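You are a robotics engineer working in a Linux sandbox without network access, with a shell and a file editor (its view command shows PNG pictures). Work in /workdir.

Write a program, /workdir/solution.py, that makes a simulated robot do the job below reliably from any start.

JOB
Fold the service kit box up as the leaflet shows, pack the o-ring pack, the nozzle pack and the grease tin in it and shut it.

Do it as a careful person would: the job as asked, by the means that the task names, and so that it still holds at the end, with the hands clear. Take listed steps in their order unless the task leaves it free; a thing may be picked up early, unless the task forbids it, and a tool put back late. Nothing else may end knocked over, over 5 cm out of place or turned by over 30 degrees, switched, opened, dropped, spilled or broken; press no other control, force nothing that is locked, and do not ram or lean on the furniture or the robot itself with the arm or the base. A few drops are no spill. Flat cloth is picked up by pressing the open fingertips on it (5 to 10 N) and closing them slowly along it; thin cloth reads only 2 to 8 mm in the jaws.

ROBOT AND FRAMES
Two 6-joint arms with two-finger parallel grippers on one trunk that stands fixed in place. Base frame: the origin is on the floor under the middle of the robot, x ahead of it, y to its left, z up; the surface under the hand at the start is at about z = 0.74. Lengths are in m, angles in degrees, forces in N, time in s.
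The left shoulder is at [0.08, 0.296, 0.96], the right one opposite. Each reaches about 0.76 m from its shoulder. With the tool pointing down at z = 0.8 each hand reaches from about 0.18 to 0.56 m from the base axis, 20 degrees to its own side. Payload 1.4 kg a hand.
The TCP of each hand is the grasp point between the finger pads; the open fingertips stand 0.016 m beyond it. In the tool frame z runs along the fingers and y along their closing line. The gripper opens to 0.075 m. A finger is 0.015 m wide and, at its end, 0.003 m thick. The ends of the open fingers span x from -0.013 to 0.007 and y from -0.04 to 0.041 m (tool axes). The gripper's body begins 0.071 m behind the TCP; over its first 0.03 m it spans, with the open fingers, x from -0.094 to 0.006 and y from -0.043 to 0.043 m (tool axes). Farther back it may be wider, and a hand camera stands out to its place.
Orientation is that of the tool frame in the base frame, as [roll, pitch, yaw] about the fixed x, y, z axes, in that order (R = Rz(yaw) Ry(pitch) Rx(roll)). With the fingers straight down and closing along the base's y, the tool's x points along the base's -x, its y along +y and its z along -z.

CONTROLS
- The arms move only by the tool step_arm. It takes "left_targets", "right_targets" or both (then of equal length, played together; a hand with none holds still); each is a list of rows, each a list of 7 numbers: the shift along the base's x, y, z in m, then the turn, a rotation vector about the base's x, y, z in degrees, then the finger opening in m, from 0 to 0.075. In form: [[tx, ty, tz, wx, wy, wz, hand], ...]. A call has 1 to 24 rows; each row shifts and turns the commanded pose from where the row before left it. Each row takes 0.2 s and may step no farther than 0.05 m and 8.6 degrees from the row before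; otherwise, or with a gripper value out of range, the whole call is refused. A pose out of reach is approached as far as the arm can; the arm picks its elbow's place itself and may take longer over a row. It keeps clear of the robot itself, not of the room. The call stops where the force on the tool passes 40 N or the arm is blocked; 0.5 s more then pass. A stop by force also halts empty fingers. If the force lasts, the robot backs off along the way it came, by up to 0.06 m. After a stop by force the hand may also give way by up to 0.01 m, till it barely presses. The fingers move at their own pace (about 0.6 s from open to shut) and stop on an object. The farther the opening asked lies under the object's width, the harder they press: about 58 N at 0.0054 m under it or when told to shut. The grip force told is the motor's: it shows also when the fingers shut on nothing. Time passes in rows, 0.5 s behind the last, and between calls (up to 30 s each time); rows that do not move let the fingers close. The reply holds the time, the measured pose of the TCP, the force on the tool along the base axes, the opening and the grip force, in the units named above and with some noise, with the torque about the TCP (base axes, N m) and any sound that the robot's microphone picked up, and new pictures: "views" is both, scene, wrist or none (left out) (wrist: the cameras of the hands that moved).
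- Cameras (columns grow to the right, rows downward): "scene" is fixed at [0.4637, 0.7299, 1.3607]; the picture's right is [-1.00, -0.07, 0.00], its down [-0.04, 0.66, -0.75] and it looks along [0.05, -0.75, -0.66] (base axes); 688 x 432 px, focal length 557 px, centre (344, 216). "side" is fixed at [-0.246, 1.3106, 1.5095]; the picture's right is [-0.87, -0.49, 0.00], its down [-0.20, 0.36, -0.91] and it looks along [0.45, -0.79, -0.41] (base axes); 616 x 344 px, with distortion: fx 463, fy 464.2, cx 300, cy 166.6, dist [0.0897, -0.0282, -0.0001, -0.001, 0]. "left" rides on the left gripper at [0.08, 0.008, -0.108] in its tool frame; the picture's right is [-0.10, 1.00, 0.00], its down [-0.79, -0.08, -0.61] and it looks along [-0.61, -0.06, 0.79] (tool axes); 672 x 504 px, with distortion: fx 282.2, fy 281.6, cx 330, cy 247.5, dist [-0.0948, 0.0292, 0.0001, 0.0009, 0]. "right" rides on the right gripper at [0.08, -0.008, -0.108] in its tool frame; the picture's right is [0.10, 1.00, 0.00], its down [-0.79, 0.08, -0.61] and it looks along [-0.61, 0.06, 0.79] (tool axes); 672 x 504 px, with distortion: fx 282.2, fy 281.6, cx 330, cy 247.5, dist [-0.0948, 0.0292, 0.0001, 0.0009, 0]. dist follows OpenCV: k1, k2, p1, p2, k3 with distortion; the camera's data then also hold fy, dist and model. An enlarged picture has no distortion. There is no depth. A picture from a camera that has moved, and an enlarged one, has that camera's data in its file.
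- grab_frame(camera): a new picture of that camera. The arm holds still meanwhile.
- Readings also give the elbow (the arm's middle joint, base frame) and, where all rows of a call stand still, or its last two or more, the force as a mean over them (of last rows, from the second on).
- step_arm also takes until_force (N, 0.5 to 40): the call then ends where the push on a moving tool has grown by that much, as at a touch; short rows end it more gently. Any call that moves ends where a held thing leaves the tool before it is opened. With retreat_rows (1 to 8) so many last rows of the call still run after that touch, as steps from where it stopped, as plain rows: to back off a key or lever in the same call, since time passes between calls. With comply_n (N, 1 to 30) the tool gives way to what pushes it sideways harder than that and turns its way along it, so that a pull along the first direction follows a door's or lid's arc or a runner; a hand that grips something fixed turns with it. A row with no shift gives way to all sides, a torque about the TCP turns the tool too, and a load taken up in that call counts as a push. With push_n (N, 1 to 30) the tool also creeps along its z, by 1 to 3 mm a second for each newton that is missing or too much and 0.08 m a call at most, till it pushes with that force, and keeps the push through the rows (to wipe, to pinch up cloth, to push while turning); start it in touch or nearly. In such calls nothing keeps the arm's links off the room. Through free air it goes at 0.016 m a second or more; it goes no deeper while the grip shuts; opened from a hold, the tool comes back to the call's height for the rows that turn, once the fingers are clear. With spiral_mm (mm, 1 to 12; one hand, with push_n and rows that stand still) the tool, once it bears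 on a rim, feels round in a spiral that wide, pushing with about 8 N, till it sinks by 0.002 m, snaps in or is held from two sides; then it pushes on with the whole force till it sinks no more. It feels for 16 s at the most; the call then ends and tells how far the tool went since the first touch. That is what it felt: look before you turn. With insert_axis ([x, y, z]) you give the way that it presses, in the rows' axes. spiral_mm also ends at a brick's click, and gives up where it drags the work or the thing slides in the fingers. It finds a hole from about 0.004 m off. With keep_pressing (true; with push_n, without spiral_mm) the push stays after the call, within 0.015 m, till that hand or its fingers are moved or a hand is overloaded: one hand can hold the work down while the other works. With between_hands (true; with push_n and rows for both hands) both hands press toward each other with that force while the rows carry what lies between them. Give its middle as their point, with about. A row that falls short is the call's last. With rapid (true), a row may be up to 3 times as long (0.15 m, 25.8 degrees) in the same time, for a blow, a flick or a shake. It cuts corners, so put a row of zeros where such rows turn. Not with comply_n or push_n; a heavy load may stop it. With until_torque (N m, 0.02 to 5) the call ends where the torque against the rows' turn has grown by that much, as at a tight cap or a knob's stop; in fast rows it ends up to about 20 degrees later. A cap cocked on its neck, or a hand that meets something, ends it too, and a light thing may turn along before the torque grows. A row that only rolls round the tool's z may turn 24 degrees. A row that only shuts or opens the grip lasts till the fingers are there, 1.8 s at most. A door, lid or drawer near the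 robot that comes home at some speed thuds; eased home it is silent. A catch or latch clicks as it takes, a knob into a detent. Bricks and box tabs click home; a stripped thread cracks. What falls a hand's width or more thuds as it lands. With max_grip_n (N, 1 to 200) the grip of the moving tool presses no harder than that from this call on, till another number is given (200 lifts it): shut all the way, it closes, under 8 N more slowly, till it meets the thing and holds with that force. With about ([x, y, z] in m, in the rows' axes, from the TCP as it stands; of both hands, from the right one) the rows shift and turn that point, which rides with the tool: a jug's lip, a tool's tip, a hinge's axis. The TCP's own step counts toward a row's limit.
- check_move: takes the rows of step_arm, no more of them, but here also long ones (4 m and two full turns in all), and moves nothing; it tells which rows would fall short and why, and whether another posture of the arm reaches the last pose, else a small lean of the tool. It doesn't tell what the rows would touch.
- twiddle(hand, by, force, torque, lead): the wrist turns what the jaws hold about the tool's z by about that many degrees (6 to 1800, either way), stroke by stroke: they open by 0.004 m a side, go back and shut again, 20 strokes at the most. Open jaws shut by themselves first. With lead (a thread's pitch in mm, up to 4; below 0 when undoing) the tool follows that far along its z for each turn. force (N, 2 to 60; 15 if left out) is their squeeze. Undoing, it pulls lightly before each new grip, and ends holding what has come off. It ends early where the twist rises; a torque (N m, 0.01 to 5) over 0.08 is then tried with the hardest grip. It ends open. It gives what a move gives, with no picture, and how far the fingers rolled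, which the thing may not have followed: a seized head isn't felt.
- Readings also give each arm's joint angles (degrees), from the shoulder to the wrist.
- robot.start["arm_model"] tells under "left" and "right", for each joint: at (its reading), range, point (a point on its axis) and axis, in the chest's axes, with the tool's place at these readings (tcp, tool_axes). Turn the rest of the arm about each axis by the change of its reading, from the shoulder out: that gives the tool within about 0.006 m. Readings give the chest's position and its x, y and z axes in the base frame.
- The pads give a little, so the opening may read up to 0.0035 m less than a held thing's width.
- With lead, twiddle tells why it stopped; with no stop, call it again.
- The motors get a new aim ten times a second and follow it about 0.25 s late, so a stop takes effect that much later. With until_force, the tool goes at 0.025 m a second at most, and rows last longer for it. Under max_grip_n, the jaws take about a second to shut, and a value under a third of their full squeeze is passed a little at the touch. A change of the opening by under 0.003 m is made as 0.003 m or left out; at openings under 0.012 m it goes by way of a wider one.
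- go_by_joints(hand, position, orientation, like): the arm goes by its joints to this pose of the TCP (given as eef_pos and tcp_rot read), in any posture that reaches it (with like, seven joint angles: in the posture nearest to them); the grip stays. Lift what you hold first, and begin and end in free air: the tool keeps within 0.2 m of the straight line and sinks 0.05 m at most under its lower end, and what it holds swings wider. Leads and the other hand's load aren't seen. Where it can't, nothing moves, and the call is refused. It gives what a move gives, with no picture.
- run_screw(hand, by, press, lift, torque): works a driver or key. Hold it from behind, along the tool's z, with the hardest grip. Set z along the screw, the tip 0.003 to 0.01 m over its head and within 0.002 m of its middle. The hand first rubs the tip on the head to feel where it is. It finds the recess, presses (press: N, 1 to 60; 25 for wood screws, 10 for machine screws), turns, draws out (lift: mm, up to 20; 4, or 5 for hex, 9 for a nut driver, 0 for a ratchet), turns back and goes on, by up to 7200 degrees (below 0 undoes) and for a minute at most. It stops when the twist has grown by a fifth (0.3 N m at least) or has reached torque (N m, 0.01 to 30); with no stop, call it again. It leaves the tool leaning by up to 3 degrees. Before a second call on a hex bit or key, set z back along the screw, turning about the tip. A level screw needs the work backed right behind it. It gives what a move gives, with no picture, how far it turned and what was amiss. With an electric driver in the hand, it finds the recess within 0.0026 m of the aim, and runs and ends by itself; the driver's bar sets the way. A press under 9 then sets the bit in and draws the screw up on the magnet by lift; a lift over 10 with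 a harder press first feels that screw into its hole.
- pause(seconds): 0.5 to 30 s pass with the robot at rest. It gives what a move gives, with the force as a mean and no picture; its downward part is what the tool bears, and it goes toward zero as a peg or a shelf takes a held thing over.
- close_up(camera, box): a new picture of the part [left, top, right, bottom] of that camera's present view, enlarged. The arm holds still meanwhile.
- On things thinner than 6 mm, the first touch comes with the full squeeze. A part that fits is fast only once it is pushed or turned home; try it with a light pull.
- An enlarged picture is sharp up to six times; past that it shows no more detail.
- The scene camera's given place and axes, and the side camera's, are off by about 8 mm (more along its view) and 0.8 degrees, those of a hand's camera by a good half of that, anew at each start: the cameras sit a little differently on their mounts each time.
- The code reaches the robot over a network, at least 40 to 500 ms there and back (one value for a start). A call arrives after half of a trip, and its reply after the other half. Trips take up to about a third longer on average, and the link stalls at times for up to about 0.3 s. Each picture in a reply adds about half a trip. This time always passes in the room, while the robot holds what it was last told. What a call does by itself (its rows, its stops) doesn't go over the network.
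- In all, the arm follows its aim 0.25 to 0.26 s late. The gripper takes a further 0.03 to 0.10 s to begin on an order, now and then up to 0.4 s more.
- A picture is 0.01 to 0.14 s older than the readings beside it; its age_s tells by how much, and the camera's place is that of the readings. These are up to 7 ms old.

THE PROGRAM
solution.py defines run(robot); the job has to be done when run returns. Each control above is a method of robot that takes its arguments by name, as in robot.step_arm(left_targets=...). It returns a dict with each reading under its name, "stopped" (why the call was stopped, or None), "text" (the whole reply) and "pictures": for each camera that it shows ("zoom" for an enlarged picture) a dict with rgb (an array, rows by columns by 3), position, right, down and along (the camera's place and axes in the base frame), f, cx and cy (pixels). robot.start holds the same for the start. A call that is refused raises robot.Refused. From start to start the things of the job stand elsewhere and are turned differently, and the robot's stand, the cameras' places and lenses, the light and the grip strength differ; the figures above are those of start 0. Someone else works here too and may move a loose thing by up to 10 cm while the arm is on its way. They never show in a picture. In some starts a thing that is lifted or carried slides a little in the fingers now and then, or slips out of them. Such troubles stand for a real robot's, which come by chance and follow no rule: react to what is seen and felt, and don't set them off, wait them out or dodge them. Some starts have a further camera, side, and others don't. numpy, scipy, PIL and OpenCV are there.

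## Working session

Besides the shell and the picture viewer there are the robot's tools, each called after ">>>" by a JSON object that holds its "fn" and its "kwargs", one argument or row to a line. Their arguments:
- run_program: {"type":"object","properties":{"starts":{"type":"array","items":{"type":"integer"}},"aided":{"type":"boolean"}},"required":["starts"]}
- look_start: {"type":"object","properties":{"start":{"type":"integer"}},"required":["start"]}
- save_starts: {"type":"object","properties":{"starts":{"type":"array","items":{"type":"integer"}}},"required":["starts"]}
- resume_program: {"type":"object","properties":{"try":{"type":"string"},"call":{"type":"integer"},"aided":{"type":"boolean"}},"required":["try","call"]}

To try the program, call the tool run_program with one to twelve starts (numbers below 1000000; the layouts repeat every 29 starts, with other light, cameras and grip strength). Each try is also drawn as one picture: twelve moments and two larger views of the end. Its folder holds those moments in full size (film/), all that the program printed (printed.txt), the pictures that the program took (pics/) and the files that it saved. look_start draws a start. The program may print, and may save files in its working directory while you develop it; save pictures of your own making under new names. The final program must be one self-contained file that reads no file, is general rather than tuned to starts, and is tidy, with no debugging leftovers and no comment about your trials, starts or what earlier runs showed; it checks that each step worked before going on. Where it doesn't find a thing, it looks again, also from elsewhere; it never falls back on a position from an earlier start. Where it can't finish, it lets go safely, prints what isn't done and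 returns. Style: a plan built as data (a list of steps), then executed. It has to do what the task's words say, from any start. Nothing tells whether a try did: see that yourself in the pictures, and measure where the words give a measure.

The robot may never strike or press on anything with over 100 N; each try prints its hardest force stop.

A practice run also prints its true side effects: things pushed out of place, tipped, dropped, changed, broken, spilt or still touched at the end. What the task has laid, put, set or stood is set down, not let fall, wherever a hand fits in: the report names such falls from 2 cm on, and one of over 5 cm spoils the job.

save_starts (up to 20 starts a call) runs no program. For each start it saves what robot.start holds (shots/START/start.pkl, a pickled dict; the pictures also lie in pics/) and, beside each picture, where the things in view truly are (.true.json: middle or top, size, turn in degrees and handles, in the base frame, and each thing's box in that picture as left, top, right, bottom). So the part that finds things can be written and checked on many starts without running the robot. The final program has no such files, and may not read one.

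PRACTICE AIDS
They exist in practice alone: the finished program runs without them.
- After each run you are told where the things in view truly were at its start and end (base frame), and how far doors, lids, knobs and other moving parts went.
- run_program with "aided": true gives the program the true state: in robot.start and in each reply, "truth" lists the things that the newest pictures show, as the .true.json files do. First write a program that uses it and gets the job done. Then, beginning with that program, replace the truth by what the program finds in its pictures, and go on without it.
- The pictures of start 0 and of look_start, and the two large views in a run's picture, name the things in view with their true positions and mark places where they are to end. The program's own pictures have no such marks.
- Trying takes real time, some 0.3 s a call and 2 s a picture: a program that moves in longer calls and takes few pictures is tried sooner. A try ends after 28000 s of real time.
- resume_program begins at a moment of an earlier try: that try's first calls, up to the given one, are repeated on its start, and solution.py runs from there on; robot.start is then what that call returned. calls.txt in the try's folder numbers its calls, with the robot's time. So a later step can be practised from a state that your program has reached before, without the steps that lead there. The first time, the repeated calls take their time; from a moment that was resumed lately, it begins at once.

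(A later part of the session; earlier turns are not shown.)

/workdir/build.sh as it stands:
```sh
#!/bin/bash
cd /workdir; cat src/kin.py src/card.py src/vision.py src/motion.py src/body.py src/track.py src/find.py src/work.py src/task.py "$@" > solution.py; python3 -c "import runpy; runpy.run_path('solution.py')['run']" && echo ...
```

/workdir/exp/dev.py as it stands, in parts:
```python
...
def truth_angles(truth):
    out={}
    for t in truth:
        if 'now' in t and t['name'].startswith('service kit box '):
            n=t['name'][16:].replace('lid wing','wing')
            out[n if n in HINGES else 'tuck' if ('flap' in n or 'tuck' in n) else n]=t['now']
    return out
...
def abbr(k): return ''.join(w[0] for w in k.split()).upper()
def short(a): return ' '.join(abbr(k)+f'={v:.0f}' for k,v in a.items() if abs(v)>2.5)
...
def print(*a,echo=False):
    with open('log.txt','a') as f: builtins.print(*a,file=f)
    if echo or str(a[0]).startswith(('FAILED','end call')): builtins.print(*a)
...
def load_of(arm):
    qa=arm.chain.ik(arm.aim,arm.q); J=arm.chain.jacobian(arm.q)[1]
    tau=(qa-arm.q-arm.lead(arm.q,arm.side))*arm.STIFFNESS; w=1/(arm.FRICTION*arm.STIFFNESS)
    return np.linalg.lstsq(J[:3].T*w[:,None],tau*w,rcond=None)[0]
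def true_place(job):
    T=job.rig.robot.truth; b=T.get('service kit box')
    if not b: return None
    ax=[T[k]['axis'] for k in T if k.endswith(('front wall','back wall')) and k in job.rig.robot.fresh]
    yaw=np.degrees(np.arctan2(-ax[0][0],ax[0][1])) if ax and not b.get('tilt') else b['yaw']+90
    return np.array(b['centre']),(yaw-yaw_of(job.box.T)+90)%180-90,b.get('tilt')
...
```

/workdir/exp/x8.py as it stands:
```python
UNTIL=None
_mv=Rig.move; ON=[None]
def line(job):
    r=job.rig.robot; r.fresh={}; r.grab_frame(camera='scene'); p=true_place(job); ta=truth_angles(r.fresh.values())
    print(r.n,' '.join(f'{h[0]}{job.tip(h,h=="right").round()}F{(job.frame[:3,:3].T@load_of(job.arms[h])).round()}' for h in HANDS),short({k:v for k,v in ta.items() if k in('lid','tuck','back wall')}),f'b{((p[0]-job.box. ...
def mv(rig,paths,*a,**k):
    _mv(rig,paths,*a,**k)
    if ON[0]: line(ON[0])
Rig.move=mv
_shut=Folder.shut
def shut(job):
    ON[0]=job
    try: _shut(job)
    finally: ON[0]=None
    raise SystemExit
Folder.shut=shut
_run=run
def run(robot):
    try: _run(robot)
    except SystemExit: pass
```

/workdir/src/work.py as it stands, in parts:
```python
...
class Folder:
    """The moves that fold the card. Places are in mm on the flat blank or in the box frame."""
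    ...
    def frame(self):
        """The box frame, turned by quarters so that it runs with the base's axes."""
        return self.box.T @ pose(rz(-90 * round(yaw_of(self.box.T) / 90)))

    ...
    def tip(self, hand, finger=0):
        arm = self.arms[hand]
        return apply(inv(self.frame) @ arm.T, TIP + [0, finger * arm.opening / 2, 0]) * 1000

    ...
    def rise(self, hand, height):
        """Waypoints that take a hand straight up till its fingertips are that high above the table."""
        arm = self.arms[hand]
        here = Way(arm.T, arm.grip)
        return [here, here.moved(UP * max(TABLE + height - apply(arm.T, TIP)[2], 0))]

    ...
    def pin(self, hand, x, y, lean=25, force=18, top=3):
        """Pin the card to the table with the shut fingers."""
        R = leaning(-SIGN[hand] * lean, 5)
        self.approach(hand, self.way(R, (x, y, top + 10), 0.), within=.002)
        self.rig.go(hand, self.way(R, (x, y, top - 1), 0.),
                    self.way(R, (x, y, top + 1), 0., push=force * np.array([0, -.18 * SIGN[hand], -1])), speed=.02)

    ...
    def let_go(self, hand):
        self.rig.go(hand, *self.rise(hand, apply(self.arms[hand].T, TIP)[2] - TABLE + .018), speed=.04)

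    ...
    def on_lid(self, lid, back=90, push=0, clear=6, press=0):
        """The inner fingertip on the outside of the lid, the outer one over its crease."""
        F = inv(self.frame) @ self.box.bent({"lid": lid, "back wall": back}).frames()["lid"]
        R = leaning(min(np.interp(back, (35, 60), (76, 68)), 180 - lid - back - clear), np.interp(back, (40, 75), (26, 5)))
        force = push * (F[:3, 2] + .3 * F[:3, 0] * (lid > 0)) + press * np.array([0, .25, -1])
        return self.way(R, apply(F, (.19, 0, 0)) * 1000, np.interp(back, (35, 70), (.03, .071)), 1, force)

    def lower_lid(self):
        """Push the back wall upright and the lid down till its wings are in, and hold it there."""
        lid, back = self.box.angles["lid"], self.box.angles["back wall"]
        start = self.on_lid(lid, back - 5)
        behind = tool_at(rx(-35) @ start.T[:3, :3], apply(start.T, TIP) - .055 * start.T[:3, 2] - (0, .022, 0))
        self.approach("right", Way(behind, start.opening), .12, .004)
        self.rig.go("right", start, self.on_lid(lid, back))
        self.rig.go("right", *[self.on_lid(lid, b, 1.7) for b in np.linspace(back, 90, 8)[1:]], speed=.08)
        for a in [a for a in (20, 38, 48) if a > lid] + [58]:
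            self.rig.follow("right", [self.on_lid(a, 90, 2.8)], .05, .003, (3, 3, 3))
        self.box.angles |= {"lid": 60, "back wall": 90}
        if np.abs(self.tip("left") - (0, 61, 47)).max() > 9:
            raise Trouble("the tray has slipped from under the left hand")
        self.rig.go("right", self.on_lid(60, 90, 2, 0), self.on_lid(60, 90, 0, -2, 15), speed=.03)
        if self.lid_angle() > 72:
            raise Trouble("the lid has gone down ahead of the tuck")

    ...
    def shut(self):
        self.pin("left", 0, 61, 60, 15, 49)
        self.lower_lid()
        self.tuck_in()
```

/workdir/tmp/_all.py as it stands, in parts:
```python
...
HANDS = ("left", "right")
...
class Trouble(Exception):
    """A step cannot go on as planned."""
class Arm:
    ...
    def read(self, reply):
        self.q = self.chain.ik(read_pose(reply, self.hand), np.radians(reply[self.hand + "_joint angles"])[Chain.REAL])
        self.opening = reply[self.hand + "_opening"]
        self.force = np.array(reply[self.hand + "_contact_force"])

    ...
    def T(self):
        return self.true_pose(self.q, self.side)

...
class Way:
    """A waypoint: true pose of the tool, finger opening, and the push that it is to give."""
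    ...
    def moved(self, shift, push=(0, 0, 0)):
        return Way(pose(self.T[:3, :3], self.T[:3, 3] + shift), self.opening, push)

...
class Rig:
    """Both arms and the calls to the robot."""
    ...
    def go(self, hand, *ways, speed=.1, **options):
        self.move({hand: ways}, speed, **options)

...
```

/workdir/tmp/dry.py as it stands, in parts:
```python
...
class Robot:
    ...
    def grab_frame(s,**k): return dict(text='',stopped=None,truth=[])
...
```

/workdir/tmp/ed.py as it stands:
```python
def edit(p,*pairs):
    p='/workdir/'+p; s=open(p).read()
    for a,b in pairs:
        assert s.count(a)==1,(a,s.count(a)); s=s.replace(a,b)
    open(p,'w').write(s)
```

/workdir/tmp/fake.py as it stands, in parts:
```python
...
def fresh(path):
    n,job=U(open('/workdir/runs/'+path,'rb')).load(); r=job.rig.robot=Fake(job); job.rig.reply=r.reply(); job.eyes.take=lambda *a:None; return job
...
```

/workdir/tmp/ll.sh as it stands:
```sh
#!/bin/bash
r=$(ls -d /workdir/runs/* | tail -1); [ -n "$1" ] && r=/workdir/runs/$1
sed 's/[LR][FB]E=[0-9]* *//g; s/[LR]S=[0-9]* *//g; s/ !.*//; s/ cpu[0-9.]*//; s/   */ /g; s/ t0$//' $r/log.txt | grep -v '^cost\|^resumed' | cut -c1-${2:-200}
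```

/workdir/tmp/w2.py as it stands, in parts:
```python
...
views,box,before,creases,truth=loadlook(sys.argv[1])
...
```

```bash
cd /workdir; tmp/ll.sh | sed 's/\. / /g; s/\.\]/]/g; s/\[ /[/g'
```

```text
[22] shut the box call 745 real0
747 l[2 62 74]F[0 -1 0] r[-82 -277 218]F[-0 0 0] T=59 BW=29 b[-6 -10 1] -2
749 l[-1 62 58]F[1 -1 -0] r[-81 -278 219]F[-0 0 -0] T=59 BW=29 b[-6 -10 1] -2
751 l[-2 64 47]F[1 -4 -12] r[-81 -277 219]F[-0 0 -0] T=59 BW=29 b[-6 -10 1] -2
753 l[-2 64 47]F[1 -4 -12] r[-27 -245 128]F[1 2 -2] T=59 b[-6 -10 1] -2
755 l[-2 64 47]F[1 -4 -12] r[-26 -244 56]F[2 2 -2] T=59 b[-6 -10 1] -2
757 l[-2 64 47]F[1 -4 -12] r[-3 -177 53]F[1 1 1] T=59 BW=31 b[-6 -10 1] -2
759 l[-2 64 47]F[1 -4 -12] r[-2 -71 126]F[0 1 -1] L=7 BW=86 T=59 b[-6 -10 2] -2
761 l[-2 64 47]F[1 -4 -12] r[-1 -40 126]F[-0 0 -1] L=19 BW=91 T=59 b[-6 -10 2] -2
763 l[-2 64 47]F[1 -4 -12] r[-2 -43 117]F[-0 -0 -0] L=20 BW=91 T=59 b[-6 -10 2] -2
765 l[-2 64 47]F[1 -5 -12] r[4 -44 119]F[-1 -0 -0] L=19 BW=91 T=59 b[-6 -10 2] -2
767 l[-2 64 47]F[1 -5 -12] r[6 -18 116]F[-1 1 -2] L=36 BW=91 T=59 b[-6 -10 2] -2
769 l[-2 64 47]F[1 -5 -12] r[2 -20 110]F[-1 0 -2] L=37 BW=91 T=59 b[-6 -10 1] -2
771 l[-2 64 47]F[1 -5 -12] r[0 -22 109]F[-1 0 -2] L=37 BW=91 T=59 b[-6 -10 1] -2
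773 l[-2 64 46]F[1 -5 -12] r[1 -6 106]F[-0 1 -2] L=47 BW=91 T=59 b[-6 -10 1] -2
775 l[-2 64 46]F[1 -5 -12] r[2 -10 103]F[-0 0 -2] L=47 BW=91 T=59 b[-6 -10 1] -2
777 l[-2 64 46]F[1 -5 -12] r[0 -12 99]F[-0 0 -2] L=48 BW=90 T=59 b[-6 -10 1] -2
779 l[-2 64 46]F[1 -5 -12] r[1 1 91]F[-0 1 -1] L=57 T=59 BW=91 b[-6 -10 1] -2
781 l[-2 64 46]F[1 -5 -12] r[2 -2 92]F[-0 0 -2] L=56 T=59 BW=90 b[-6 -10 1] -2
783 l[-2 64 46]F[1 -5 -12] r[0 -3 88]F[-0 -0 -2] L=58 T=59 BW=90 b[-6 -10 1] -2
785 l[-2 65 46]F[1 -5 -12] r[-1 -5 88]F[0 4 -16] L=56 T=59 BW=91 b[-6 -10 1] -2
787 l[2 67 109]F[-0 -2 -1] r[-1 -4 88]F[0 4 -16] T=59 L=56 BW=91 b[-6 -9 1] -2
789 l[2 65 98]F[0 -4 -2] r[-1 -4 88]F[0 4 -16] T=72 L=57 BW=91 b[-6 -8 1] -2
791 l[2 62 97]F[0 -4 -1] r[-1 -4 88]F[-0 4 -16] T=79 L=56 BW=91 b[-6 -8 1] -2
793 l[2 62 98]F[-0 -4 -1] r[-1 -3 88]F[0 4 -16] T=79 L=56 BW=91 b[-6 -8 1] -2
795 l[2 56 97]F[-1 -6 -3] r[-1 -3 88]F[0 4 -16] T=88 L=56 BW=91 b[-6 -8 1] -2
797 l[2 56 97]F[-1 -7 -4] r[-1 -3 88]F[0 4 -16] T=89 L=56 BW=91 b[-6 -8 1] -2
799 l[1 56 97]F[-1 -7 -4] r[-1 -3 89]F[0 4 -16] T=90 L=56 BW=91 b[-6 -8 1] -2
801 l[-0 49 95]F[-1 -9 -5] r[-1 -3 89]F[-0 4 -16] T=106 L=56 BW=91 b[-6 -8 1] -2
803 l[1 49 97]F[-1 -9 -6] r[-1 -3 89]F[-0 4 -16] T=106 L=56 BW=91 b[-6 -8 1] -2
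805 l[3 48 98]F[-1 -9 -6] r[-1 -3 89]F[-0 4 -16] T=107 L=56 BW=91 b[-6 -7 1] -2
807 l[-1 51 74]F[0 -2 1] r[1 1 81]F[0 4 -15] T=118 L=63 BW=91 b[-6 -7 1] -2
809 l[-1 51 74]F[0 -2 0] r[1 1 81]F[0 4 -15] T=118 L=63 BW=91 b[-6 -7 1] -2
811 l[-2 52 74]F[-0 -1 1] r[1 1 81]F[0 4 -15] T=116 L=63 BW=91 b[-6 -7 1] -2
813 l[-1 54 75]F[-0 -1 1] r[1 2 81]F[0 4 -15] T=115 L=63 BW=91 b[-6 -7 1] -2
815 l[-2 53 65]F[0 -3 0] r[0 4 76]F[0 4 -16] T=117 L=67 BW=91 b[-6 -7 1] -2
817 l[-2 53 65]F[0 -3 0] r[0 4 76]F[0 4 -16] T=117 L=67 BW=91 b[-6 -7 1] -2
819 l[-1 54 65]F[0 -2 1] r[0 4 76]F[0 4 -16] T=117 L=67 BW=91 b[-6 -7 1] -2
821 l[-1 55 65]F[0 -2 1] r[0 5 76]F[0 3 -16] T=116 L=67 BW=91 b[-6 -7 1] -2
823 l[-1 55 57]F[0 -3 0] r[-0 7 72]F[0 3 -15] T=118 L=71 BW=91 b[-6 -7 1] -2
825 l[-1 55 56]F[0 -3 0] r[-0 7 72]F[0 3 -15] T=118 L=71 BW=91 b[-6 -7 1] -2
827 l[-0 56 57]F[0 -3 1] r[-0 7 72]F[0 3 -15] T=118 L=71 BW=91 b[-6 -6 1] -2
829 l[-0 56 55]F[1 -4 -1] r[0 9 68]F[0 4 -16] T=119 L=74 BW=91 b[-6 -6 1] -2
831 l[0 56 55]F[1 -4 -1] r[0 9 68]F[0 3 -15] T=119 L=74 BW=91 b[-5 -6 1] -2
833 l[1 59 51]F[0 -5 0] r[0 12 59]F[0 3 -15] T=120 L=81 BW=91 b[-5 -6 1] -2
835 l[8 88 76]F[0 -3 -2] r[1 12 58]F[0 3 -15] L=82 T=96 BW=91 b[-5 -6 1] -2
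837 l[8 88 77]F[0 -4 -2] r[1 14 45]F[-0 1 -9] L=92 BW=91 T=88 b[-5 -6 1] -2
839 l[8 88 77]F[0 -4 -2] r[3 15 65]F[0 0 -0] L=92 T=87 BW=87 b[-5 -6 1] -2
```

```bash
cd /workdir/tmp; python3 - <<'EOF'
from ed import edit
edit('src/work.py',('self.pin("left", 0, 61, 60, 15, 49)','self.pin("left", 0, 59, 60, 15, 49)'),('(0, 61, 47)).max() > 9','(0, 62, 46)).max() > 9'))
EOF
cd ..; cat > exp/x9.py <<'EOF'
_tuck=Folder.tuck_in; N=[0]
def tuck_in(self):
    N[0]+=1
    if N[0]==1:
        self.rig.go("left", *self.rise("left", .05), Way(self.arms["left"].T, 0.).moved(np.array([0,.07,.03])))
        self.rig.go("right", *[self.on_lid(a, 90, 0, -1, 15) for a in (70,80,88)], speed=.04)
        self.let_go("right")
        self.box.angles |= {"lid": 93, "back wall": 89, "tuck": 86}
    elif N[0]==2: raise Trouble('forced')
    else: _tuck(self)
Folder.tuck_in=tuck_in
EOF
./build.sh exp/dev.py exp/x9.py
```

```text
built
```

>>> {"fn": "resume_program", "kwargs": {
  "try": "078_start10",
  "call": 745,
  "aided": true
}}

```text
start 10: the program ran to its end; ended at 1828 s after 256 calls; force stops 0; side effects: none; picture: runs/082_start10/film.png
truly, at the start (base frame, m): service kit box middle [0.311, 0.046, 0.741], turned -85.0 degrees; o-ring pack middle [0.32, 0.302, 0.749], turned 101.0 degrees; service kit box inside top [0.313, 0.046, 0.743], turned -85.0 degrees; nozzle pack middle [0.584, -0.092, 0.749], turned -125.0 degrees; grease tin middle [0.448, -0.156, 0.749], turned -160.0 degrees; adjusting knob middle [0.405, -0.47, 0.853], turned -90.0 degrees; service kit box left back ear middle [0.392, 0.163, 0.741], turned to 0.0 degrees (shut 90.0, open 0.0); service kit box left side middle [0.301, 0.155, 0.741], turned to 0.0 degrees (shut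 90.0, open 0.0); service kit box left lid wing middle [0.483, 0.161, 0.741], turned to 0.0 degrees (shut 90.0, open 0.0); service kit box left front ear middle [0.207, 0.146, 0.741], turned to -0.0 degrees (shut 90.0, open 0.0); service kit box back wall middle [0.403, 0.054, 0.741], turned to -0.0 degrees (shut 90.0, open 0.0); scrap dish middle [0.285, -0.62, 0.752], turned -90.0 degrees; service kit box lid middle [0.489, 0.062, 0.741], turned to -0.0 degrees (shut 90.0, open 0.0); new piston middle [0.445, -0.605, 0.79], turned -90.0 degrees; service kit box front wall middle [0.22, 0.037, 0.741], turned to -0.0 degrees (shut 90.0, open 0.0); service kit box wall top middle [0.194, 0.035, 0.741], turned to -0.0 degrees (shut 90.0, open 0.0)
truly, at the end (base frame, m): service kit box middle [0.36, 0.026, 0.741], turned 179.0 degrees; o-ring pack middle [0.391, 0.049, 0.752], turned 179.0 degrees; service kit box inside top [0.36, 0.025, 0.743], turned 179.0 degrees; nozzle pack middle [0.384, -0.004, 0.752], turned 179.0 degrees; grease tin middle [0.313, 0.026, 0.752], turned -161.0 degrees; service kit box lid flap middle [0.359, -0.034, 0.915], turned to 32.3 degrees (shut 90.0, open 0.0); service kit box wall top middle [0.361, 0.092, 0.787], turned to 89.8 degrees (shut 90.0, open 0.0); service kit box right lid wing middle [0.276, -0.04, 0.838], turned to 87.7 degrees (shut 90.0, open 0.0); service kit box lid middle [0.358, -0.059, 0.839], turned to 51.4 degrees (shut 90.0, open 0.0); service kit box front wall middle [0.361, 0.096, 0.764], turned to 89.3 degrees (shut 90.0, open 0.0); service kit box inner wall middle [0.361, 0.089, 0.764], turned to 89.3 degrees (shut 90.0, open 0.0); adjusting knob middle [0.405, -0.47, 0.853], turned -90.0 degrees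; service kit box right side middle [0.273, 0.028, 0.764], turned to 89.3 degrees (shut 90.0, open 0.0); service kit box right back ear middle [0.297, -0.039, 0.764], turned to 88.8 degrees (shut 90.0, open 0.0); service kit box back wall middle [0.358, -0.057, 0.759], turned to 50.0 degrees (shut 90.0, open 0.0); service kit box left lid wing middle [0.441, -0.043, 0.838], turned to 87.5 degrees (shut 90.0, open 0.0)
truly, parts that move: service kit box left back ear turns from 90 (shut) to 0 (open) degrees: 0 at the start, 0 to 101.1 on the way, 90.1 at the end; service kit box left side turns from 90 (shut) to 0 (open) degrees: 0 at the start, 0 to 89.2 on the way, 89.2 at the end; service kit box left lid wing turns from 90 (shut) to 0 (open) degrees: 0 at the start, 0 to 87.5 on the way, 87.5 at the end; service kit box left front ear turns from 90 (shut) to 0 (open) degrees: -0 at the start, -0 to -0 on the way, -0 at the end; service kit box back wall turns from 90 (shut) to 0 (open) degrees: -0 at the start, -0 to 90.8 on the way, 50 at the end; service kit box lid turns from 90 (shut) to 0 (open) degrees: -0 at the start, -1.3 to 89.2 on the way, 51.4 at the end; service kit box front wall turns from 90 (shut) to 0 (open) degrees: -0 at the start, -0 to 89.6 on the way, 89.3 at the end; service kit box wall top turns from 90 (shut) to 0 (open) degrees: -0 at the start, -0 to 90.5 on the way, 89.8 at the end
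resumed 081_start10/ck_22.pkl
FAILED shut the box cannot shut the box
```

```bash
cd /workdir; tmp/ll.sh | sed 's/\. / /g; s/\.\]/]/g; s/\[ /[/g'
```

```text
[22] shut the box call 745 real0
 look773 t1444 trust0.85 box[361.7 41.2] -88.8 FW=90 WT=85 IW=93 BW=50 L=47 T=48 LW=87 RW=88 || off[-5.7 -10.2] -1.8 true: WT=89 IW=90
 > bring the box between the hands
 look799x3 t1484 trust0.80 box[361.2 33.4] -89.5 FW=90 WT=85 IW=93 BW=48 L=46 T=48 LW=87 RW=89 || off[-7.2 -10.4] -1.6 true: WT=89 IW=90
Trouble while trying to shut the box: forced
 look828 t1537 trust0.87 box[360.3 34.2] -89.5 FW=89 WT=85 IW=93 BW=50 L=46 T=48 LW=88 RW=88 || off[-6.3 -10.2] -2.2 true: WT=89 
 look888x3 t1630 trust0.80 box[361.4 42.1] -89.4 FW=91 WT=85 IW=93 BW=49 L=53 T=34 LW=88 RW=73 || off[-6.4 -13.1] -1.8 true: WT=89 RW=88 
 > bring the box between the hands
 look905 t1662 trust0.80 box[361 31.6] -89.5 FW=89 WT=85 IW=93 BW=48 L=50 T=34 LW=87 RW=73 || off[-6 -10.6] -1.7 true: RW=88 WT=89
Trouble while trying to shut the box: the lid has gone down ahead of the tuck
 look937x3 t1717 trust0.70 box[359.7 44.1] -88.7 FW=92 WT=85 IW=93 BW=54 L=49 T=47 LW=89 RW=73 || off[-5.7 -9.1] -1.9 true: WT=90 T=33 RW=88 IW=89 
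 > bring the box between the hands
 look953 t1749 trust0.69 box[364.6 33.3] -89.3 FW=91 WT=86 IW=93 BW=50 L=49 T=42 LW=88 RW=73 || off[-6.6 -10.3] -1.9 true: T=33 RW=88 WT=90 IW=90
 look997 t1818 trust0.81 box[366.4 39.5] -89.3 FW=92 WT=86 IW=93 BW=47 L=55 T=32 LW=87 RW=73 || off[-6.4 -13.5] -1.9 true: RW=88 L=51 WT=90 FW=89 IW=89 BW=50 
FAILED shut the box cannot shut the box
```

```bash
cd /workdir; cat > exp/x9.py <<'EOF'
_tuck=Folder.tuck_in; N=[0]
def tuck_in(self):
    N[0]+=1
    if N[0]==1:
        self.rig.go("left", *self.rise("left", .05), Way(self.arms["left"].T, 0.).moved(np.array([0,.07,.03])))
        self.rig.go("right", *[self.on_lid(a, 90, 0, -1, 15) for a in (70,80,88)], speed=.04)
        self.let_go("right")
        self.box.angles |= {"lid": 93, "back wall": 89, "tuck": 86}
    else: _tuck(self)
Folder.tuck_in=tuck_in
_logged=Folder.shut
Folder.shut=lambda self: _logged(self) if N[0] else _shut(self)
EOF
sed -i "s/def line(job):/def line(job):/" exp/x8.py; cat > tmp/lc.sh <<'EOF'
#!/bin/bash
/workdir/tmp/ll.sh "$1" "${2:-200}" | sed 's/\. / /g; s/\.\]/]/g; s/\[ /[/g; s/-0\([] ]\)/0\1/g'
EOF
chmod +x tmp/lc.sh; ./build.sh exp/dev.py exp/x8.py exp/x9.py
```

```text
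built
```

>>> {"fn": "resume_program", "kwargs": {
  "try": "078_start10",
  "call": 745,
  "aided": true
}}

```text
start 10: the program ran to its end; ended at 1548 s after 135 calls; force stops 0; side effects: kit mailer lid is still touched; kit mailer flap is still touched; picture: runs/083_start10/film.png
truly, at the start (base frame, m): service kit box middle [0.311, 0.046, 0.741], turned -85.0 degrees; o-ring pack middle [0.32, 0.302, 0.749], turned 101.0 degrees; service kit box inside top [0.313, 0.046, 0.743], turned -85.0 degrees; nozzle pack middle [0.584, -0.092, 0.749], turned -125.0 degrees; grease tin middle [0.448, -0.156, 0.749], turned -160.0 degrees; adjusting knob middle [0.405, -0.47, 0.853], turned -90.0 degrees; service kit box left back ear middle [0.392, 0.163, 0.741], turned to 0.0 degrees (shut 90.0, open 0.0); service kit box left side middle [0.301, 0.155, 0.741], turned to 0.0 degrees (shut 90.0, open 0.0); service kit box left lid wing middle [0.483, 0.161, 0.741], turned to 0.0 degrees (shut 90.0, open 0.0); service kit box left front ear middle [0.207, 0.146, 0.741], turned to -0.0 degrees (shut 90.0, open 0.0); service kit box back wall middle [0.403, 0.054, 0.741], turned to -0.0 degrees (shut 90.0, open 0.0); scrap dish middle [0.285, -0.62, 0.752], turned -90.0 degrees; service kit box lid middle [0.489, 0.062, 0.741], turned to -0.0 degrees (shut 90.0, open 0.0); new piston middle [0.445, -0.605, 0.79], turned -90.0 degrees; service kit box front wall middle [0.22, 0.037, 0.741], turned to -0.0 degrees (shut 90.0, open 0.0); service kit box wall top middle [0.194, 0.035, 0.741], turned to -0.0 degrees (shut 90.0, open 0.0)
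truly, at the end (base frame, m): service kit box middle [0.355, 0.027, 0.741], turned 179.0 degrees; o-ring pack middle [0.385, 0.049, 0.752], turned 179.0 degrees; service kit box inside top [0.355, 0.025, 0.743], turned 179.0 degrees; nozzle pack middle [0.379, -0.003, 0.752], turned 179.0 degrees; grease tin middle [0.308, 0.024, 0.752], turned -160.0 degrees; service kit box lid flap middle [0.356, 0.096, 0.817], turned to 35.1 degrees (shut 90.0, open 0.0); service kit box lid middle [0.354, 0.018, 0.805], turned to 76.0 degrees (shut 90.0, open 0.0); service kit box wall top middle [0.356, 0.093, 0.787], turned to 89.2 degrees (shut 90.0, open 0.0); service kit box front wall middle [0.356, 0.096, 0.764], turned to 89.3 degrees (shut 90.0, open 0.0); service kit box inner wall middle [0.355, 0.089, 0.764], turned to 89.9 degrees (shut 90.0, open 0.0); service kit box back wall middle [0.354, -0.043, 0.764], turned to 87.6 degrees (shut 90.0, open 0.0); service kit box right front ear middle [0.297, 0.094, 0.764], turned to 89.6 degrees (shut 90.0, open 0.0); service kit box left lid wing middle [0.437, 0.024, 0.789], turned to 87.4 degrees (shut 90.0, open 0.0); service kit box right lid wing middle [0.272, 0.026, 0.789], turned to 88.2 degrees (shut 90.0, open 0.0); service kit box left back ear middle [0.415, -0.039, 0.764], turned to 90.3 degrees (shut 90.0, open 0.0); service kit box right back ear middle [0.292, -0.038, 0.764], turned to 90.1 degrees (shut 90.0, open 0.0)
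truly, parts that move: service kit box left back ear turns from 90 (shut) to 0 (open) degrees: 0 at the start, 0 to 92.5 on the way, 90.3 at the end; service kit box left side turns from 90 (shut) to 0 (open) degrees: 0 at the start, 0 to 89.2 on the way, 89.1 at the end; service kit box left lid wing turns from 90 (shut) to 0 (open) degrees: 0 at the start, 0 to 87.5 on the way, 87.4 at the end; service kit box left front ear turns from 90 (shut) to 0 (open) degrees: -0 at the start, -0 to -0 on the way, -0 at the end; service kit box back wall turns from 90 (shut) to 0 (open) degrees: -0 at the start, -0 to 90.7 on the way, 87.6 at the end; service kit box lid turns from 90 (shut) to 0 (open) degrees: -0 at the start, -1.3 to 87.4 on the way, 76 at the end; service kit box front wall turns from 90 (shut) to 0 (open) degrees: -0 at the start, -0 to 89.4 on the way, 89.3 at the end; service kit box wall top turns from 90 (shut) to 0 (open) degrees: -0 at the start, -0 to 90.2 on the way, 89.2 at the end
resumed 082_start10/ck_22.pkl
```

```bash
cd /workdir; tmp/lc.sh
```

```text
[22] shut the box call 745 real0
 look771 t1442 trust0.85 box[362.5 43 ] -89.1 FW=90 WT=85 IW=93 BW=49 L=47 T=49 LW=88 RW=89 || off[-6.5 -11 ] -1.5 true: WT=89 IW=90
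 > bring the box between the hands
 look788 t1468 trust0.81 box[360 31.6] -89.3 FW=90 WT=85 IW=93 BW=48 L=44 T=50 LW=87 RW=88 || off[-6 -10.6] -1.8 true: WT=89 IW=90 
790 l[3 63 75]F[1 -4 -1] r[-84 -272 217]F[0 1 -5] BW=49 L=44 b[-6 -11 1] -2
792 l[1 63 59]F[1 -4 -2] r[-84 -272 217]F[0 1 -5] BW=49 L=44 b[-6 -11 1] -2
794 l[2 62 60]F[0 -3 -1] r[-84 -272 217]F[0 1 -5] BW=49 L=44 b[-6 -11 1] -2
796 l[2 62 60]F[0 -3 -1] r[-84 -272 217]F[0 2 -5] BW=49 L=44 b[-6 -11 1] -2
798 l[1 62 60]F[0 -3 -1] r[-84 -272 217]F[0 2 -5] BW=49 L=44 b[-6 -11 1] -2
800 l[1 62 60]F[0 -3 -1] r[-84 -272 217]F[0 2 -5] BW=49 L=44 b[-6 -11 1] -2
802 l[-3 63 46]F[1 -6 -13] r[-85 -272 217]F[0 2 -5] BW=49 L=44 b[-6 -11 1] -2
804 l[-3 63 46]F[1 -6 -13] r[-22 -168 132]F[0 0 1] L=44 T=50 BW=49 b[-6 -11 1] -2
806 l[-3 63 46]F[1 -6 -13] r[-24 -167 115]F[0 0 0] L=44 T=50 BW=49 b[-6 -11 1] -2
808 l[-3 63 46]F[1 -6 -13] r[6 -97 113]F[-1 -1 0] L=44 BW=50 T=50 b[-6 -11 1] -2
810 l[-3 63 46]F[1 -6 -13] r[6 -10 112]F[0 0 -1] L=60 BW=77 T=50 b[-6 -11 1] -2
812 l[-3 63 46]F[1 -6 -13] r[5 -4 107]F[0 0 -1] L=62 T=50 BW=79 b[-6 -11 1] -2
814 l[-3 63 46]F[1 -6 -13] r[4 -9 102]F[-1 -1 -1] L=62 T=50 BW=80 b[-6 -11 1] -2
816 l[-3 63 46]F[1 -6 -13] r[0 -16 97]F[-1 0 -1] L=62 BW=80 T=50 b[-6 -11 1] -2
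818 l[-3 63 46]F[1 -6 -13] r[2 3 90]F[0 0 0] L=66 T=50 BW=85 b[-6 -11 1] -2
820 l[-3 63 46]F[1 -6 -13] r[2 -5 90]F[0 0 -1] L=66 T=50 BW=83 b[-6 -11 1] -2
822 l[-3 63 46]F[1 -6 -13] r[1 -6 86]F[0 0 0] L=68 T=50 BW=83 b[-6 -11 1] -2
824 l[-3 63 46]F[1 -6 -13] r[-1 -3 88]F[0 4 -16] T=50 L=70 BW=91 b[-6 -11 1] -2
826 l[1 68 111]F[0 -2 -1] r[-1 -3 87]F[0 3 -15] L=79 BW=91 T=49 b[-6 -10 1] -2
828 l[1 63 99]F[0 -3 -2] r[-1 -2 87]F[0 3 -15] L=79 T=49 BW=91 b[-6 -10 1] -2
830 l[2 55 98]F[0 -4 -4] r[-1 -2 87]F[0 3 -15] L=79 T=49 BW=91 b[-6 -10 1] -2
832 l[2 55 98]F[-1 -4 -4] r[-1 -2 87]F[0 3 -15] L=79 T=49 BW=91 b[-6 -9 1] -2
834 l[2 56 97]F[-1 -4 -5] r[-1 -2 88]F[0 3 -15] L=79 T=49 BW=91 b[-6 -9 1] -2
836 l[-4 51 85]F[0 -3 -2] r[-1 -2 88]F[0 3 -15] T=49 L=80 BW=91 b[-6 -9 1] -2
838 l[-3 50 89]F[0 -3 -2] r[-1 -2 88]F[0 3 -15] L=80 T=49 BW=91 b[-6 -9 1] -2
840 l[-2 51 90]F[0 -3 -2] r[-1 -2 88]F[0 3 -15] L=80 T=49 BW=91 b[-6 -9 1] -2
842 l[1 49 78]F[0 -3 -1] r[1 3 80]F[0 3 -15] T=49 L=81 BW=91 b[-6 -8 1] -2
844 l[1 49 78]F[0 -3 -1] r[1 3 80]F[0 3 -15] T=49 L=81 BW=91 b[-6 -8 1] -2
846 l[0 50 77]F[0 -2 -1] r[1 3 80]F[0 3 -15] T=49 L=81 BW=91 b[-6 -8 1] -2
848 l[0 52 77]F[0 -1 0] r[1 3 80]F[0 3 -15] T=49 L=81 BW=91 b[-6 -8 1] -2
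850 l[1 50 69]F[0 -2 0] r[1 6 76]F[0 3 -14] T=49 L=82 BW=91 b[-6 -8 1] -2
852 l[1 50 69]F[0 -2 0] r[1 6 76]F[0 3 -14] T=49 L=82 BW=91 b[-6 -7 1] -2
854 l[0 51 70]F[0 -1 -1] r[1 6 76]F[0 3 -14] T=49 L=82 BW=91 b[-6 -7 1] -2
856 l[-2 52 69]F[0 0 -1] r[1 6 76]F[1 3 -14] T=49 L=82 BW=91 b[-6 -7 1] -2
858 l[-1 50 62]F[0 -3 -1] r[0 9 71]F[1 3 -14] T=48 L=84 BW=91 b[-6 -7 1] -2
860 l[0 49 62]F[0 -3 -1] r[0 9 71]F[1 3 -14] T=48 L=84 BW=91 b[-6 -7 1] -2
862 l[3 54 62]F[0 -3 -2] r[0 9 71]F[1 3 -14] T=48 L=84 BW=91 b[-6 -7 1] -2
864 l[2 54 62]F[0 -3 -3] r[0 9 71]F[1 3 -14] T=48 L=84 BW=91 b[-6 -6 1] -2
866 l[2 54 62]F[1 -7 -4] r[0 11 67]F[1 3 -14] T=48 L=84 BW=91 b[-6 -6 1] -2
868 l[2 53 62]F[0 -7 -4] r[1 11 67]F[1 3 -14] T=48 L=84 BW=91 b[-6 -6 1] -2
870 l[1 53 62]F[1 -7 -5] r[1 11 67]F[1 3 -14] T=48 L=84 BW=91 b[-6 -6 1] -2
872 l[-1 53 61]F[1 -6 -5] r[1 11 67]F[1 3 -14] T=48 L=84 BW=91 b[-6 -6 1] -1
874 l[-1 52 61]F[1 -6 -5] r[1 14 59]F[1 3 -14] T=48 L=84 BW=91 b[-6 -5 1] -1
876 l[6 87 75]F[0 -3 -2] r[1 14 59]F[1 3 -14] L=84 T=47 BW=91 b[-5 -5 1] -1
878 l[6 87 75]F[0 -3 -2] r[1 16 51]F[0 2 -10] L=87 T=12 BW=91 b[-5 -5 1] -1
880 l[7 87 75]F[0 -4 -2] r[3 18 74]F[0 0 -1] T=35 L=76 BW=88 b[-5 -5 1] -1
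```

```bash
cd /workdir; cat > exp/x9.py <<'EOF'
_tuck=Folder.tuck_in; N=[0]
def tuck_in(self):
    N[0]+=1
    if N[0]==1: raise Trouble('forced')
    else: _tuck(self)
Folder.tuck_in=tuck_in
_logged=Folder.shut
Folder.shut=lambda self: _logged(self) if N[0] else _shut(self)
EOF
python3 - <<'EOF'
s=open('/workdir/exp/x8.py').read()
s=s.replace("    print(r.n,' '.join(f'{h[0]}{job.tip(h,h==\"right\").round()}F{(job.frame[:3,:3].T@load_of(job.arms[h])).round()}' for h in HANDS),short(","    out=(' '.join(f'{h[0]}{job.tip(h,h==\"right\").round()[1:]}' for h in HANDS),short(")
s=s.replace("t{p[2]}' if p else '')\n","t{p[2]}' if p else '')\n    key=np.r_[job.tip('left'),job.tip('right'),[ta.get(k,0) for k in ('lid','tuck')]]\n    if np.abs(key-LAST[0]).max()>3.5: print(r.n,*out); LAST[0]=key\n")
s=s.replace("ON=[None]","ON=[None]; LAST=[0]")
open('/workdir/exp/x8.py','w').write(s)
EOF
./build.sh exp/dev.py exp/x8.py exp/x9.py
```

```text
built
```

>>> {"fn": "resume_program", "kwargs": {
  "try": "078_start10",
  "call": 745,
  "aided": true
}}

```text
start 10: the program ran to its end; ended at 1613 s after 144 calls; force stops 0; side effects: none; picture: runs/084_start10/film.png
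truly, at the start (base frame, m): service kit box middle [0.311, 0.046, 0.741], turned -85.0 degrees; o-ring pack middle [0.32, 0.302, 0.749], turned 101.0 degrees; service kit box inside top [0.313, 0.046, 0.743], turned -85.0 degrees; nozzle pack middle [0.584, -0.092, 0.749], turned -125.0 degrees; grease tin middle [0.448, -0.156, 0.749], turned -160.0 degrees; adjusting knob middle [0.405, -0.47, 0.853], turned -90.0 degrees; service kit box left back ear middle [0.392, 0.163, 0.741], turned to 0.0 degrees (shut 90.0, open 0.0); service kit box left side middle [0.301, 0.155, 0.741], turned to 0.0 degrees (shut 90.0, open 0.0); service kit box left lid wing middle [0.483, 0.161, 0.741], turned to 0.0 degrees (shut 90.0, open 0.0); service kit box left front ear middle [0.207, 0.146, 0.741], turned to -0.0 degrees (shut 90.0, open 0.0); service kit box back wall middle [0.403, 0.054, 0.741], turned to -0.0 degrees (shut 90.0, open 0.0); scrap dish middle [0.285, -0.62, 0.752], turned -90.0 degrees; service kit box lid middle [0.489, 0.062, 0.741], turned to -0.0 degrees (shut 90.0, open 0.0); new piston middle [0.445, -0.605, 0.79], turned -90.0 degrees; service kit box front wall middle [0.22, 0.037, 0.741], turned to -0.0 degrees (shut 90.0, open 0.0); service kit box wall top middle [0.194, 0.035, 0.741], turned to -0.0 degrees (shut 90.0, open 0.0)
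truly, at the end (base frame, m): service kit box middle [0.355, 0.027, 0.741], turned 179.0 degrees; o-ring pack middle [0.386, 0.048, 0.752], turned 179.0 degrees; service kit box inside top [0.355, 0.025, 0.743], turned 179.0 degrees; nozzle pack middle [0.379, -0.004, 0.752], turned 179.0 degrees; grease tin middle [0.308, 0.024, 0.752], turned -160.0 degrees; service kit box lid middle [0.355, 0.02, 0.787], turned to 92.7 degrees (shut 90.0, open 0.0); service kit box wall top middle [0.357, 0.093, 0.787], turned to 89.0 degrees (shut 90.0, open 0.0); service kit box front wall middle [0.357, 0.097, 0.764], turned to 89.3 degrees (shut 90.0, open 0.0); service kit box lid flap middle [0.356, 0.085, 0.769], turned to 86.8 degrees (shut 90.0, open 0.0); service kit box inner wall middle [0.357, 0.089, 0.764], turned to 90.1 degrees (shut 90.0, open 0.0); service kit box back wall middle [0.354, -0.043, 0.764], turned to 87.1 degrees (shut 90.0, open 0.0); service kit box left back ear middle [0.415, -0.04, 0.764], turned to 89.3 degrees (shut 90.0, open 0.0); service kit box right front ear middle [0.298, 0.094, 0.764], turned to 89.6 degrees (shut 90.0, open 0.0); service kit box right back ear middle [0.293, -0.038, 0.764], turned to 89.3 degrees (shut 90.0, open 0.0); service kit box left lid wing middle [0.438, 0.021, 0.77], turned to 87.6 degrees (shut 90.0, open 0.0); service kit box right lid wing middle [0.273, 0.024, 0.77], turned to 88.3 degrees (shut 90.0, open 0.0)
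truly, parts that move: service kit box left back ear turns from 90 (shut) to 0 (open) degrees: 0 at the start, 0 to 91 on the way, 89.3 at the end; service kit box left side turns from 90 (shut) to 0 (open) degrees: 0 at the start, 0 to 89.5 on the way, 89.5 at the end; service kit box left lid wing turns from 90 (shut) to 0 (open) degrees: 0 at the start, 0 to 87.6 on the way, 87.6 at the end; service kit box left front ear turns from 90 (shut) to 0 (open) degrees: -0 at the start, -0 to -0 on the way, -0 at the end; service kit box back wall turns from 90 (shut) to 0 (open) degrees: -0 at the start, -0 to 90.6 on the way, 87.1 at the end; service kit box lid turns from 90 (shut) to 0 (open) degrees: -0 at the start, -1.3 to 92.7 on the way, 92.7 at the end; service kit box front wall turns from 90 (shut) to 0 (open) degrees: -0 at the start, -0 to 89.4 on the way, 89.3 at the end; service kit box wall top turns from 90 (shut) to 0 (open) degrees: -0 at the start, -0 to 90 on the way, 89 at the end
resumed 083_start10/ck_22.pkl
```

```bash
cd /workdir; tmp/lc.sh
```

```text
[22] shut the box call 745 real0
Trouble while trying to shut the box: forced
 look786x3 t1484 trust0.76 box[361.5 47.4] -89.9 FW=90 WT=85 IW=93 BW=47 L=33 T=61 LW=87 RW=88 || off[-5.5 -9.4] -1.8 true: WT=89 IW=90
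 > bring the box between the hands
 look803 t1538 trust0.75 box[362 33.1] -89.6 FW=89 WT=85 IW=93 BW=46 L=30 T=59 LW=87 RW=89 || off[-7 -10.1] -1.5 true: WT=89 IW=90
805 l[62 74] r[-275 216] BW=47 L=29 T=59 b[-7 -10 1] -2
807 l[62 59] r[-275 216] BW=47 L=29 T=59 b[-7 -10 1] -2
817 l[63 47] r[-275 215] BW=47 T=59 L=29 b[-7 -10 1] -2
819 l[63 47] r[-189 129] L=29 T=59 b[-7 -10 1] -2
821 l[63 47] r[-188 112] L=29 T=59 b[-7 -10 1] -2
823 l[63 46] r[-120 112] L=29 T=59 BW=49 b[-7 -10 1] -2
825 l[63 46] r[-26 123] L=43 BW=81 T=59 b[-7 -10 1] -2
827 l[63 46] r[-16 117] L=44 BW=85 T=59 b[-7 -10 1] -2
829 l[63 46] r[-24 105] L=47 BW=84 T=59 b[-7 -10 1] -2
831 l[63 46] r[-5 101] L=50 BW=90 T=59 b[-7 -10 1] -2
833 l[63 46] r[-13 104] L=47 BW=88 T=59 b[-7 -10 1] -2
837 l[63 46] r[3 91] L=59 T=59 BW=90 b[-7 -10 1] -2
839 l[63 46] r[-1 92] L=56 T=59 BW=90 b[-7 -10 1] -2
841 l[63 46] r[-5 88] L=58 T=59 BW=90 b[-7 -10 1] -2
843 l[63 46] r[-5 86] L=58 T=59 BW=91 b[-7 -10 1] -2
845 l[69 107] r[-5 86] T=59 L=57 BW=91 b[-7 -9 1] -2
847 l[66 96] r[-5 86] T=72 L=57 BW=91 b[-7 -8 1] -2
849 l[63 95] r[-5 86] T=76 L=57 BW=91 b[-7 -8 1] -2
853 l[58 96] r[-4 87] T=85 L=57 BW=91 b[-7 -8 1] -2
857 l[55 96] r[-4 87] T=90 L=57 BW=91 b[-7 -7 1] -2
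859 l[49 88] r[-4 87] T=112 L=57 BW=91 b[-7 -7 1] -2
865 l[52 77] r[0 79] T=116 L=64 BW=91 b[-7 -7 1] -2
871 l[55 67] r[3 75] T=114 L=67 BW=91 b[-7 -7 1] -2
875 l[55 57] r[5 71] T=115 L=71 BW=91 b[-7 -7 1] -2
883 l[61 51] r[9 58] T=110 L=82 BW=91 b[-7 -6 1] -2
885 l[89 74] r[10 57] L=82 T=96 BW=91 b[-7 -6 1] -2
887 l[89 74] r[11 45] L=92 BW=91 T=88 b[-7 -6 1] -2
889 l[89 74] r[15 64] L=93 T=87 BW=87 b[-7 -6 1] -2
```

```bash
cd /workdir; tmp/lc.sh 068_start13 | sed -n '/^\[13\]/,$p' | head -30; for s in 1 2 5 7 8 10 11 12 17 19; do tmp/lc.sh 068_start$s | sed -n '/^\[14\]/,/^\[16\]/p' | grep -v '^\[16\|^\[14' | cut -c1-130 | sed "s/^/$s /"; done | sed 's/t[0-9]* trust//; s/|| off\[[^]]*\]//' | head -70
```

```text
[13] lift the front wall call 331 real817
 look347 t789 trust0.92 box[381.8 42.7] -90.8 FW=11 || off[3.2 6.3] 1.3 true: 
[14] bend the front wall's top call 347 real865
 look379 t866 trust0.92 box[384.9 44.4] -90.7 FW=15 WT=59 || off[3.1 6.6] 1.3 true: 
[15] lock the front wall call 379 real964
 call 481 ["left hand out of reach, approached as far as the arm can: row 1 (row 1: the arm can't take that pose from this posture; short by 0.0 m and 3.0 degrees)"]
Trouble while trying to look: the pictures do not show the box clearly
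Trouble while trying to look: the pictures do not show the box clearly
FAILED lock the front wall cannot see the box
1  look366 0.95 box[382.7 48.8] -90.9 FW=11 WT=65  -2.0 true: 
1 [15] lock the front wall call 366 real959
1  call 411 ['heard: click, click']
1  look421 0.91 box[384.9 49.3] -90.8 FW=90 WT=86 IW=93  -1.5 true: WT=82 IW=97
2  look349 0.95 box[386.7 44.9] -90.1 FW=12 WT=67  0.1 true: IW=1
2 [15] lock the front wall call 349 real862
2  call 384 ['heard: click, click']
2  look409x2 0.84 box[388.8 44.5] -89.6 FW=91 WT=87 IW=93  0.2 true: WT=84 
5  look406 0.92 box[385.5 47.5] -90.6 FW=12 WT=65  0.0 true: 
5 [15] lock the front wall call 406 real952
5  call 445 ['heard: click, click']
5  look464 0.88 box[388 47.5] -90.3 FW=91 WT=86 IW=93  -0.3 true: WT=83 IW=96
7  look397 0.90 box[384.3 47.8] -89.7 FW=12 WT=65  -0.3 true: 
7 [15] lock the front wall call 397 real971
7  call 432 ['stopped in row 2 (left hand): the held thing left the tool; the commanded pose is now the measured one']
7  call 440 ['heard: click, click']
7  look465 0.86 box[387.6 48.3] -89.4 FW=91 WT=87 IW=93  -0.6 true: 
8  look372 0.93 box[387.1 47.3] -90.3 FW=12 WT=65  -1.4 true: 
8 [15] lock the front wall call 372 real957
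8  call 404 ['stopped in row 2 (left hand): the held thing left the tool; the commanded pose is now the measured one']
8  call 413 ['heard: click, click']
8  look441 0.89 box[389 48.2] -89.9 FW=90 WT=87 IW=93  -1.2 true: 
10  look440 0.96 box[385.8 44.3] -90.7 FW=11 WT=58  -1.6 true: 
10 [15] lock the front wall call 440 real1063
10  call 496 ['heard: click, click']
10  look508 0.88 box[388.1 45 ] -90.3 FW=90 WT=87 IW=93  -2.0 true: WT=81 IW=98
11  look413 0.92 box[384.4 48.9] -90.5 FW=13 WT=61  -0.6 true: 
11 [15] lock the front wall call 413 real932
11  call 451 ['stopped in row 2 (left hand): the held thing left the tool; the commanded pose is now the measured one']
11  call 460 ['heard: click, click']
11  look484 0.87 box[385.6 50.3] -90.3 FW=89 WT=87 IW=93  -0.9 true:
12  look390 0.94 box[380.1 49.8] -89.8 FW=12 WT=64  0.4 true: 
12 [15] lock the front wall call 390 real952
12  call 422 ['stopped in row 1 (left hand): the held thing left the tool; the commanded pose is now the measured one']
12  call 425 ['stopped in row 2 (left hand): the held thing left the tool; the commanded pose is now the measured one']
12  call 432 ['heard: click, click']
12  look457 0.88 box[381.4 50.9] -89.6 FW=90 WT=87 IW=93  0.2 true: 
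19  call 424 ['the left forearm leant on something, up to 7 N']
19  call 425 ['the left forearm leant on something, up to 5 N']
19  look442 0.94 box[380.2 46.4] -90.3 FW=13 WT=59 IW=3  -1.4 true: WT=62
19 [15] lock the front wall call 442 real1039
19  call 476 ['stopped in row 3 (left hand): the held thing left the tool; the commanded pose is now the measured one']
19  call 483 ["left hand out of reach, approached as far as the arm can: row 1 (row 1: the arm can't take that pose from this posture
19  call 501 ['heard: click, click']
19  look521x2 0.85 box[382.8 48 ] -89.9 FW=90 WT=86 IW=93  -1.3 true: WT=82 IW=97
```

```bash
cd /workdir; cat > exp/x8.py <<'EOF'
_mv=Rig.move; ON=[None]; LAST=[0]
WATCH=dict(method='shut',angles=('lid','tuck','back wall'),hands=HANDS,finger={'left':0,'right':1},cam='scene',step=3.5)
def line(job,force=False):
    W=WATCH; r=job.rig.robot; r.fresh={}; r.grab_frame(camera=W['cam']); p=true_place(job); ta=truth_angles(r.fresh.values())
    out=(' '.join(f'{h[0]}{job.tip(h,W["finger"][h]).round()}'+(f'F{(job.frame[:3,:3].T@load_of(job.arms[h])).round()[1:]} o{job.arms[h].opening*1000:.0f}' if len(W['hands'])==1 else '') for h in W['hands']),' '.join(f'{abbr(k)}={ta[k]:.0f}' for k in W['angles'] if k in ta),f'b{((p[0]-job.box.T[:3,3])*1000).round()} {p[1]:.0f} t{p[2]}' if p else '')
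    key=np.r_[job.tip('left'),job.tip('right'),[ta.get(k,0) for k in W['angles']]]
    if force or np.abs(key-LAST[0]).max()>W['step']: print(r.n,*out); LAST[0]=key
def mv(rig,paths,*a,**k):
    _mv(rig,paths,*a,**k)
    if ON[0]: line(ON[0])
Rig.move=mv
def watch(method,**more):
    WATCH.update(more); inner=getattr(Job,method)
    def outer(job,*a):
        ON[0]=job
        try: inner(job,*a)
        except Trouble as e: print('Trouble',e)
        finally: ON[0]=None
        raise SystemExit
    setattr(Job,method,outer)
_run=run
def run(robot):
    try: _run(robot)
    except SystemExit: pass
EOF
cat > exp/x9.py <<'EOF'
watch('lock_front',angles=('front wall','wall top','inner wall'),hands=['left'],finger={'left':-1},step=2.5)
EOF
./build.sh exp/dev.py exp/x8.py exp/x9.py
```

```text
built
```

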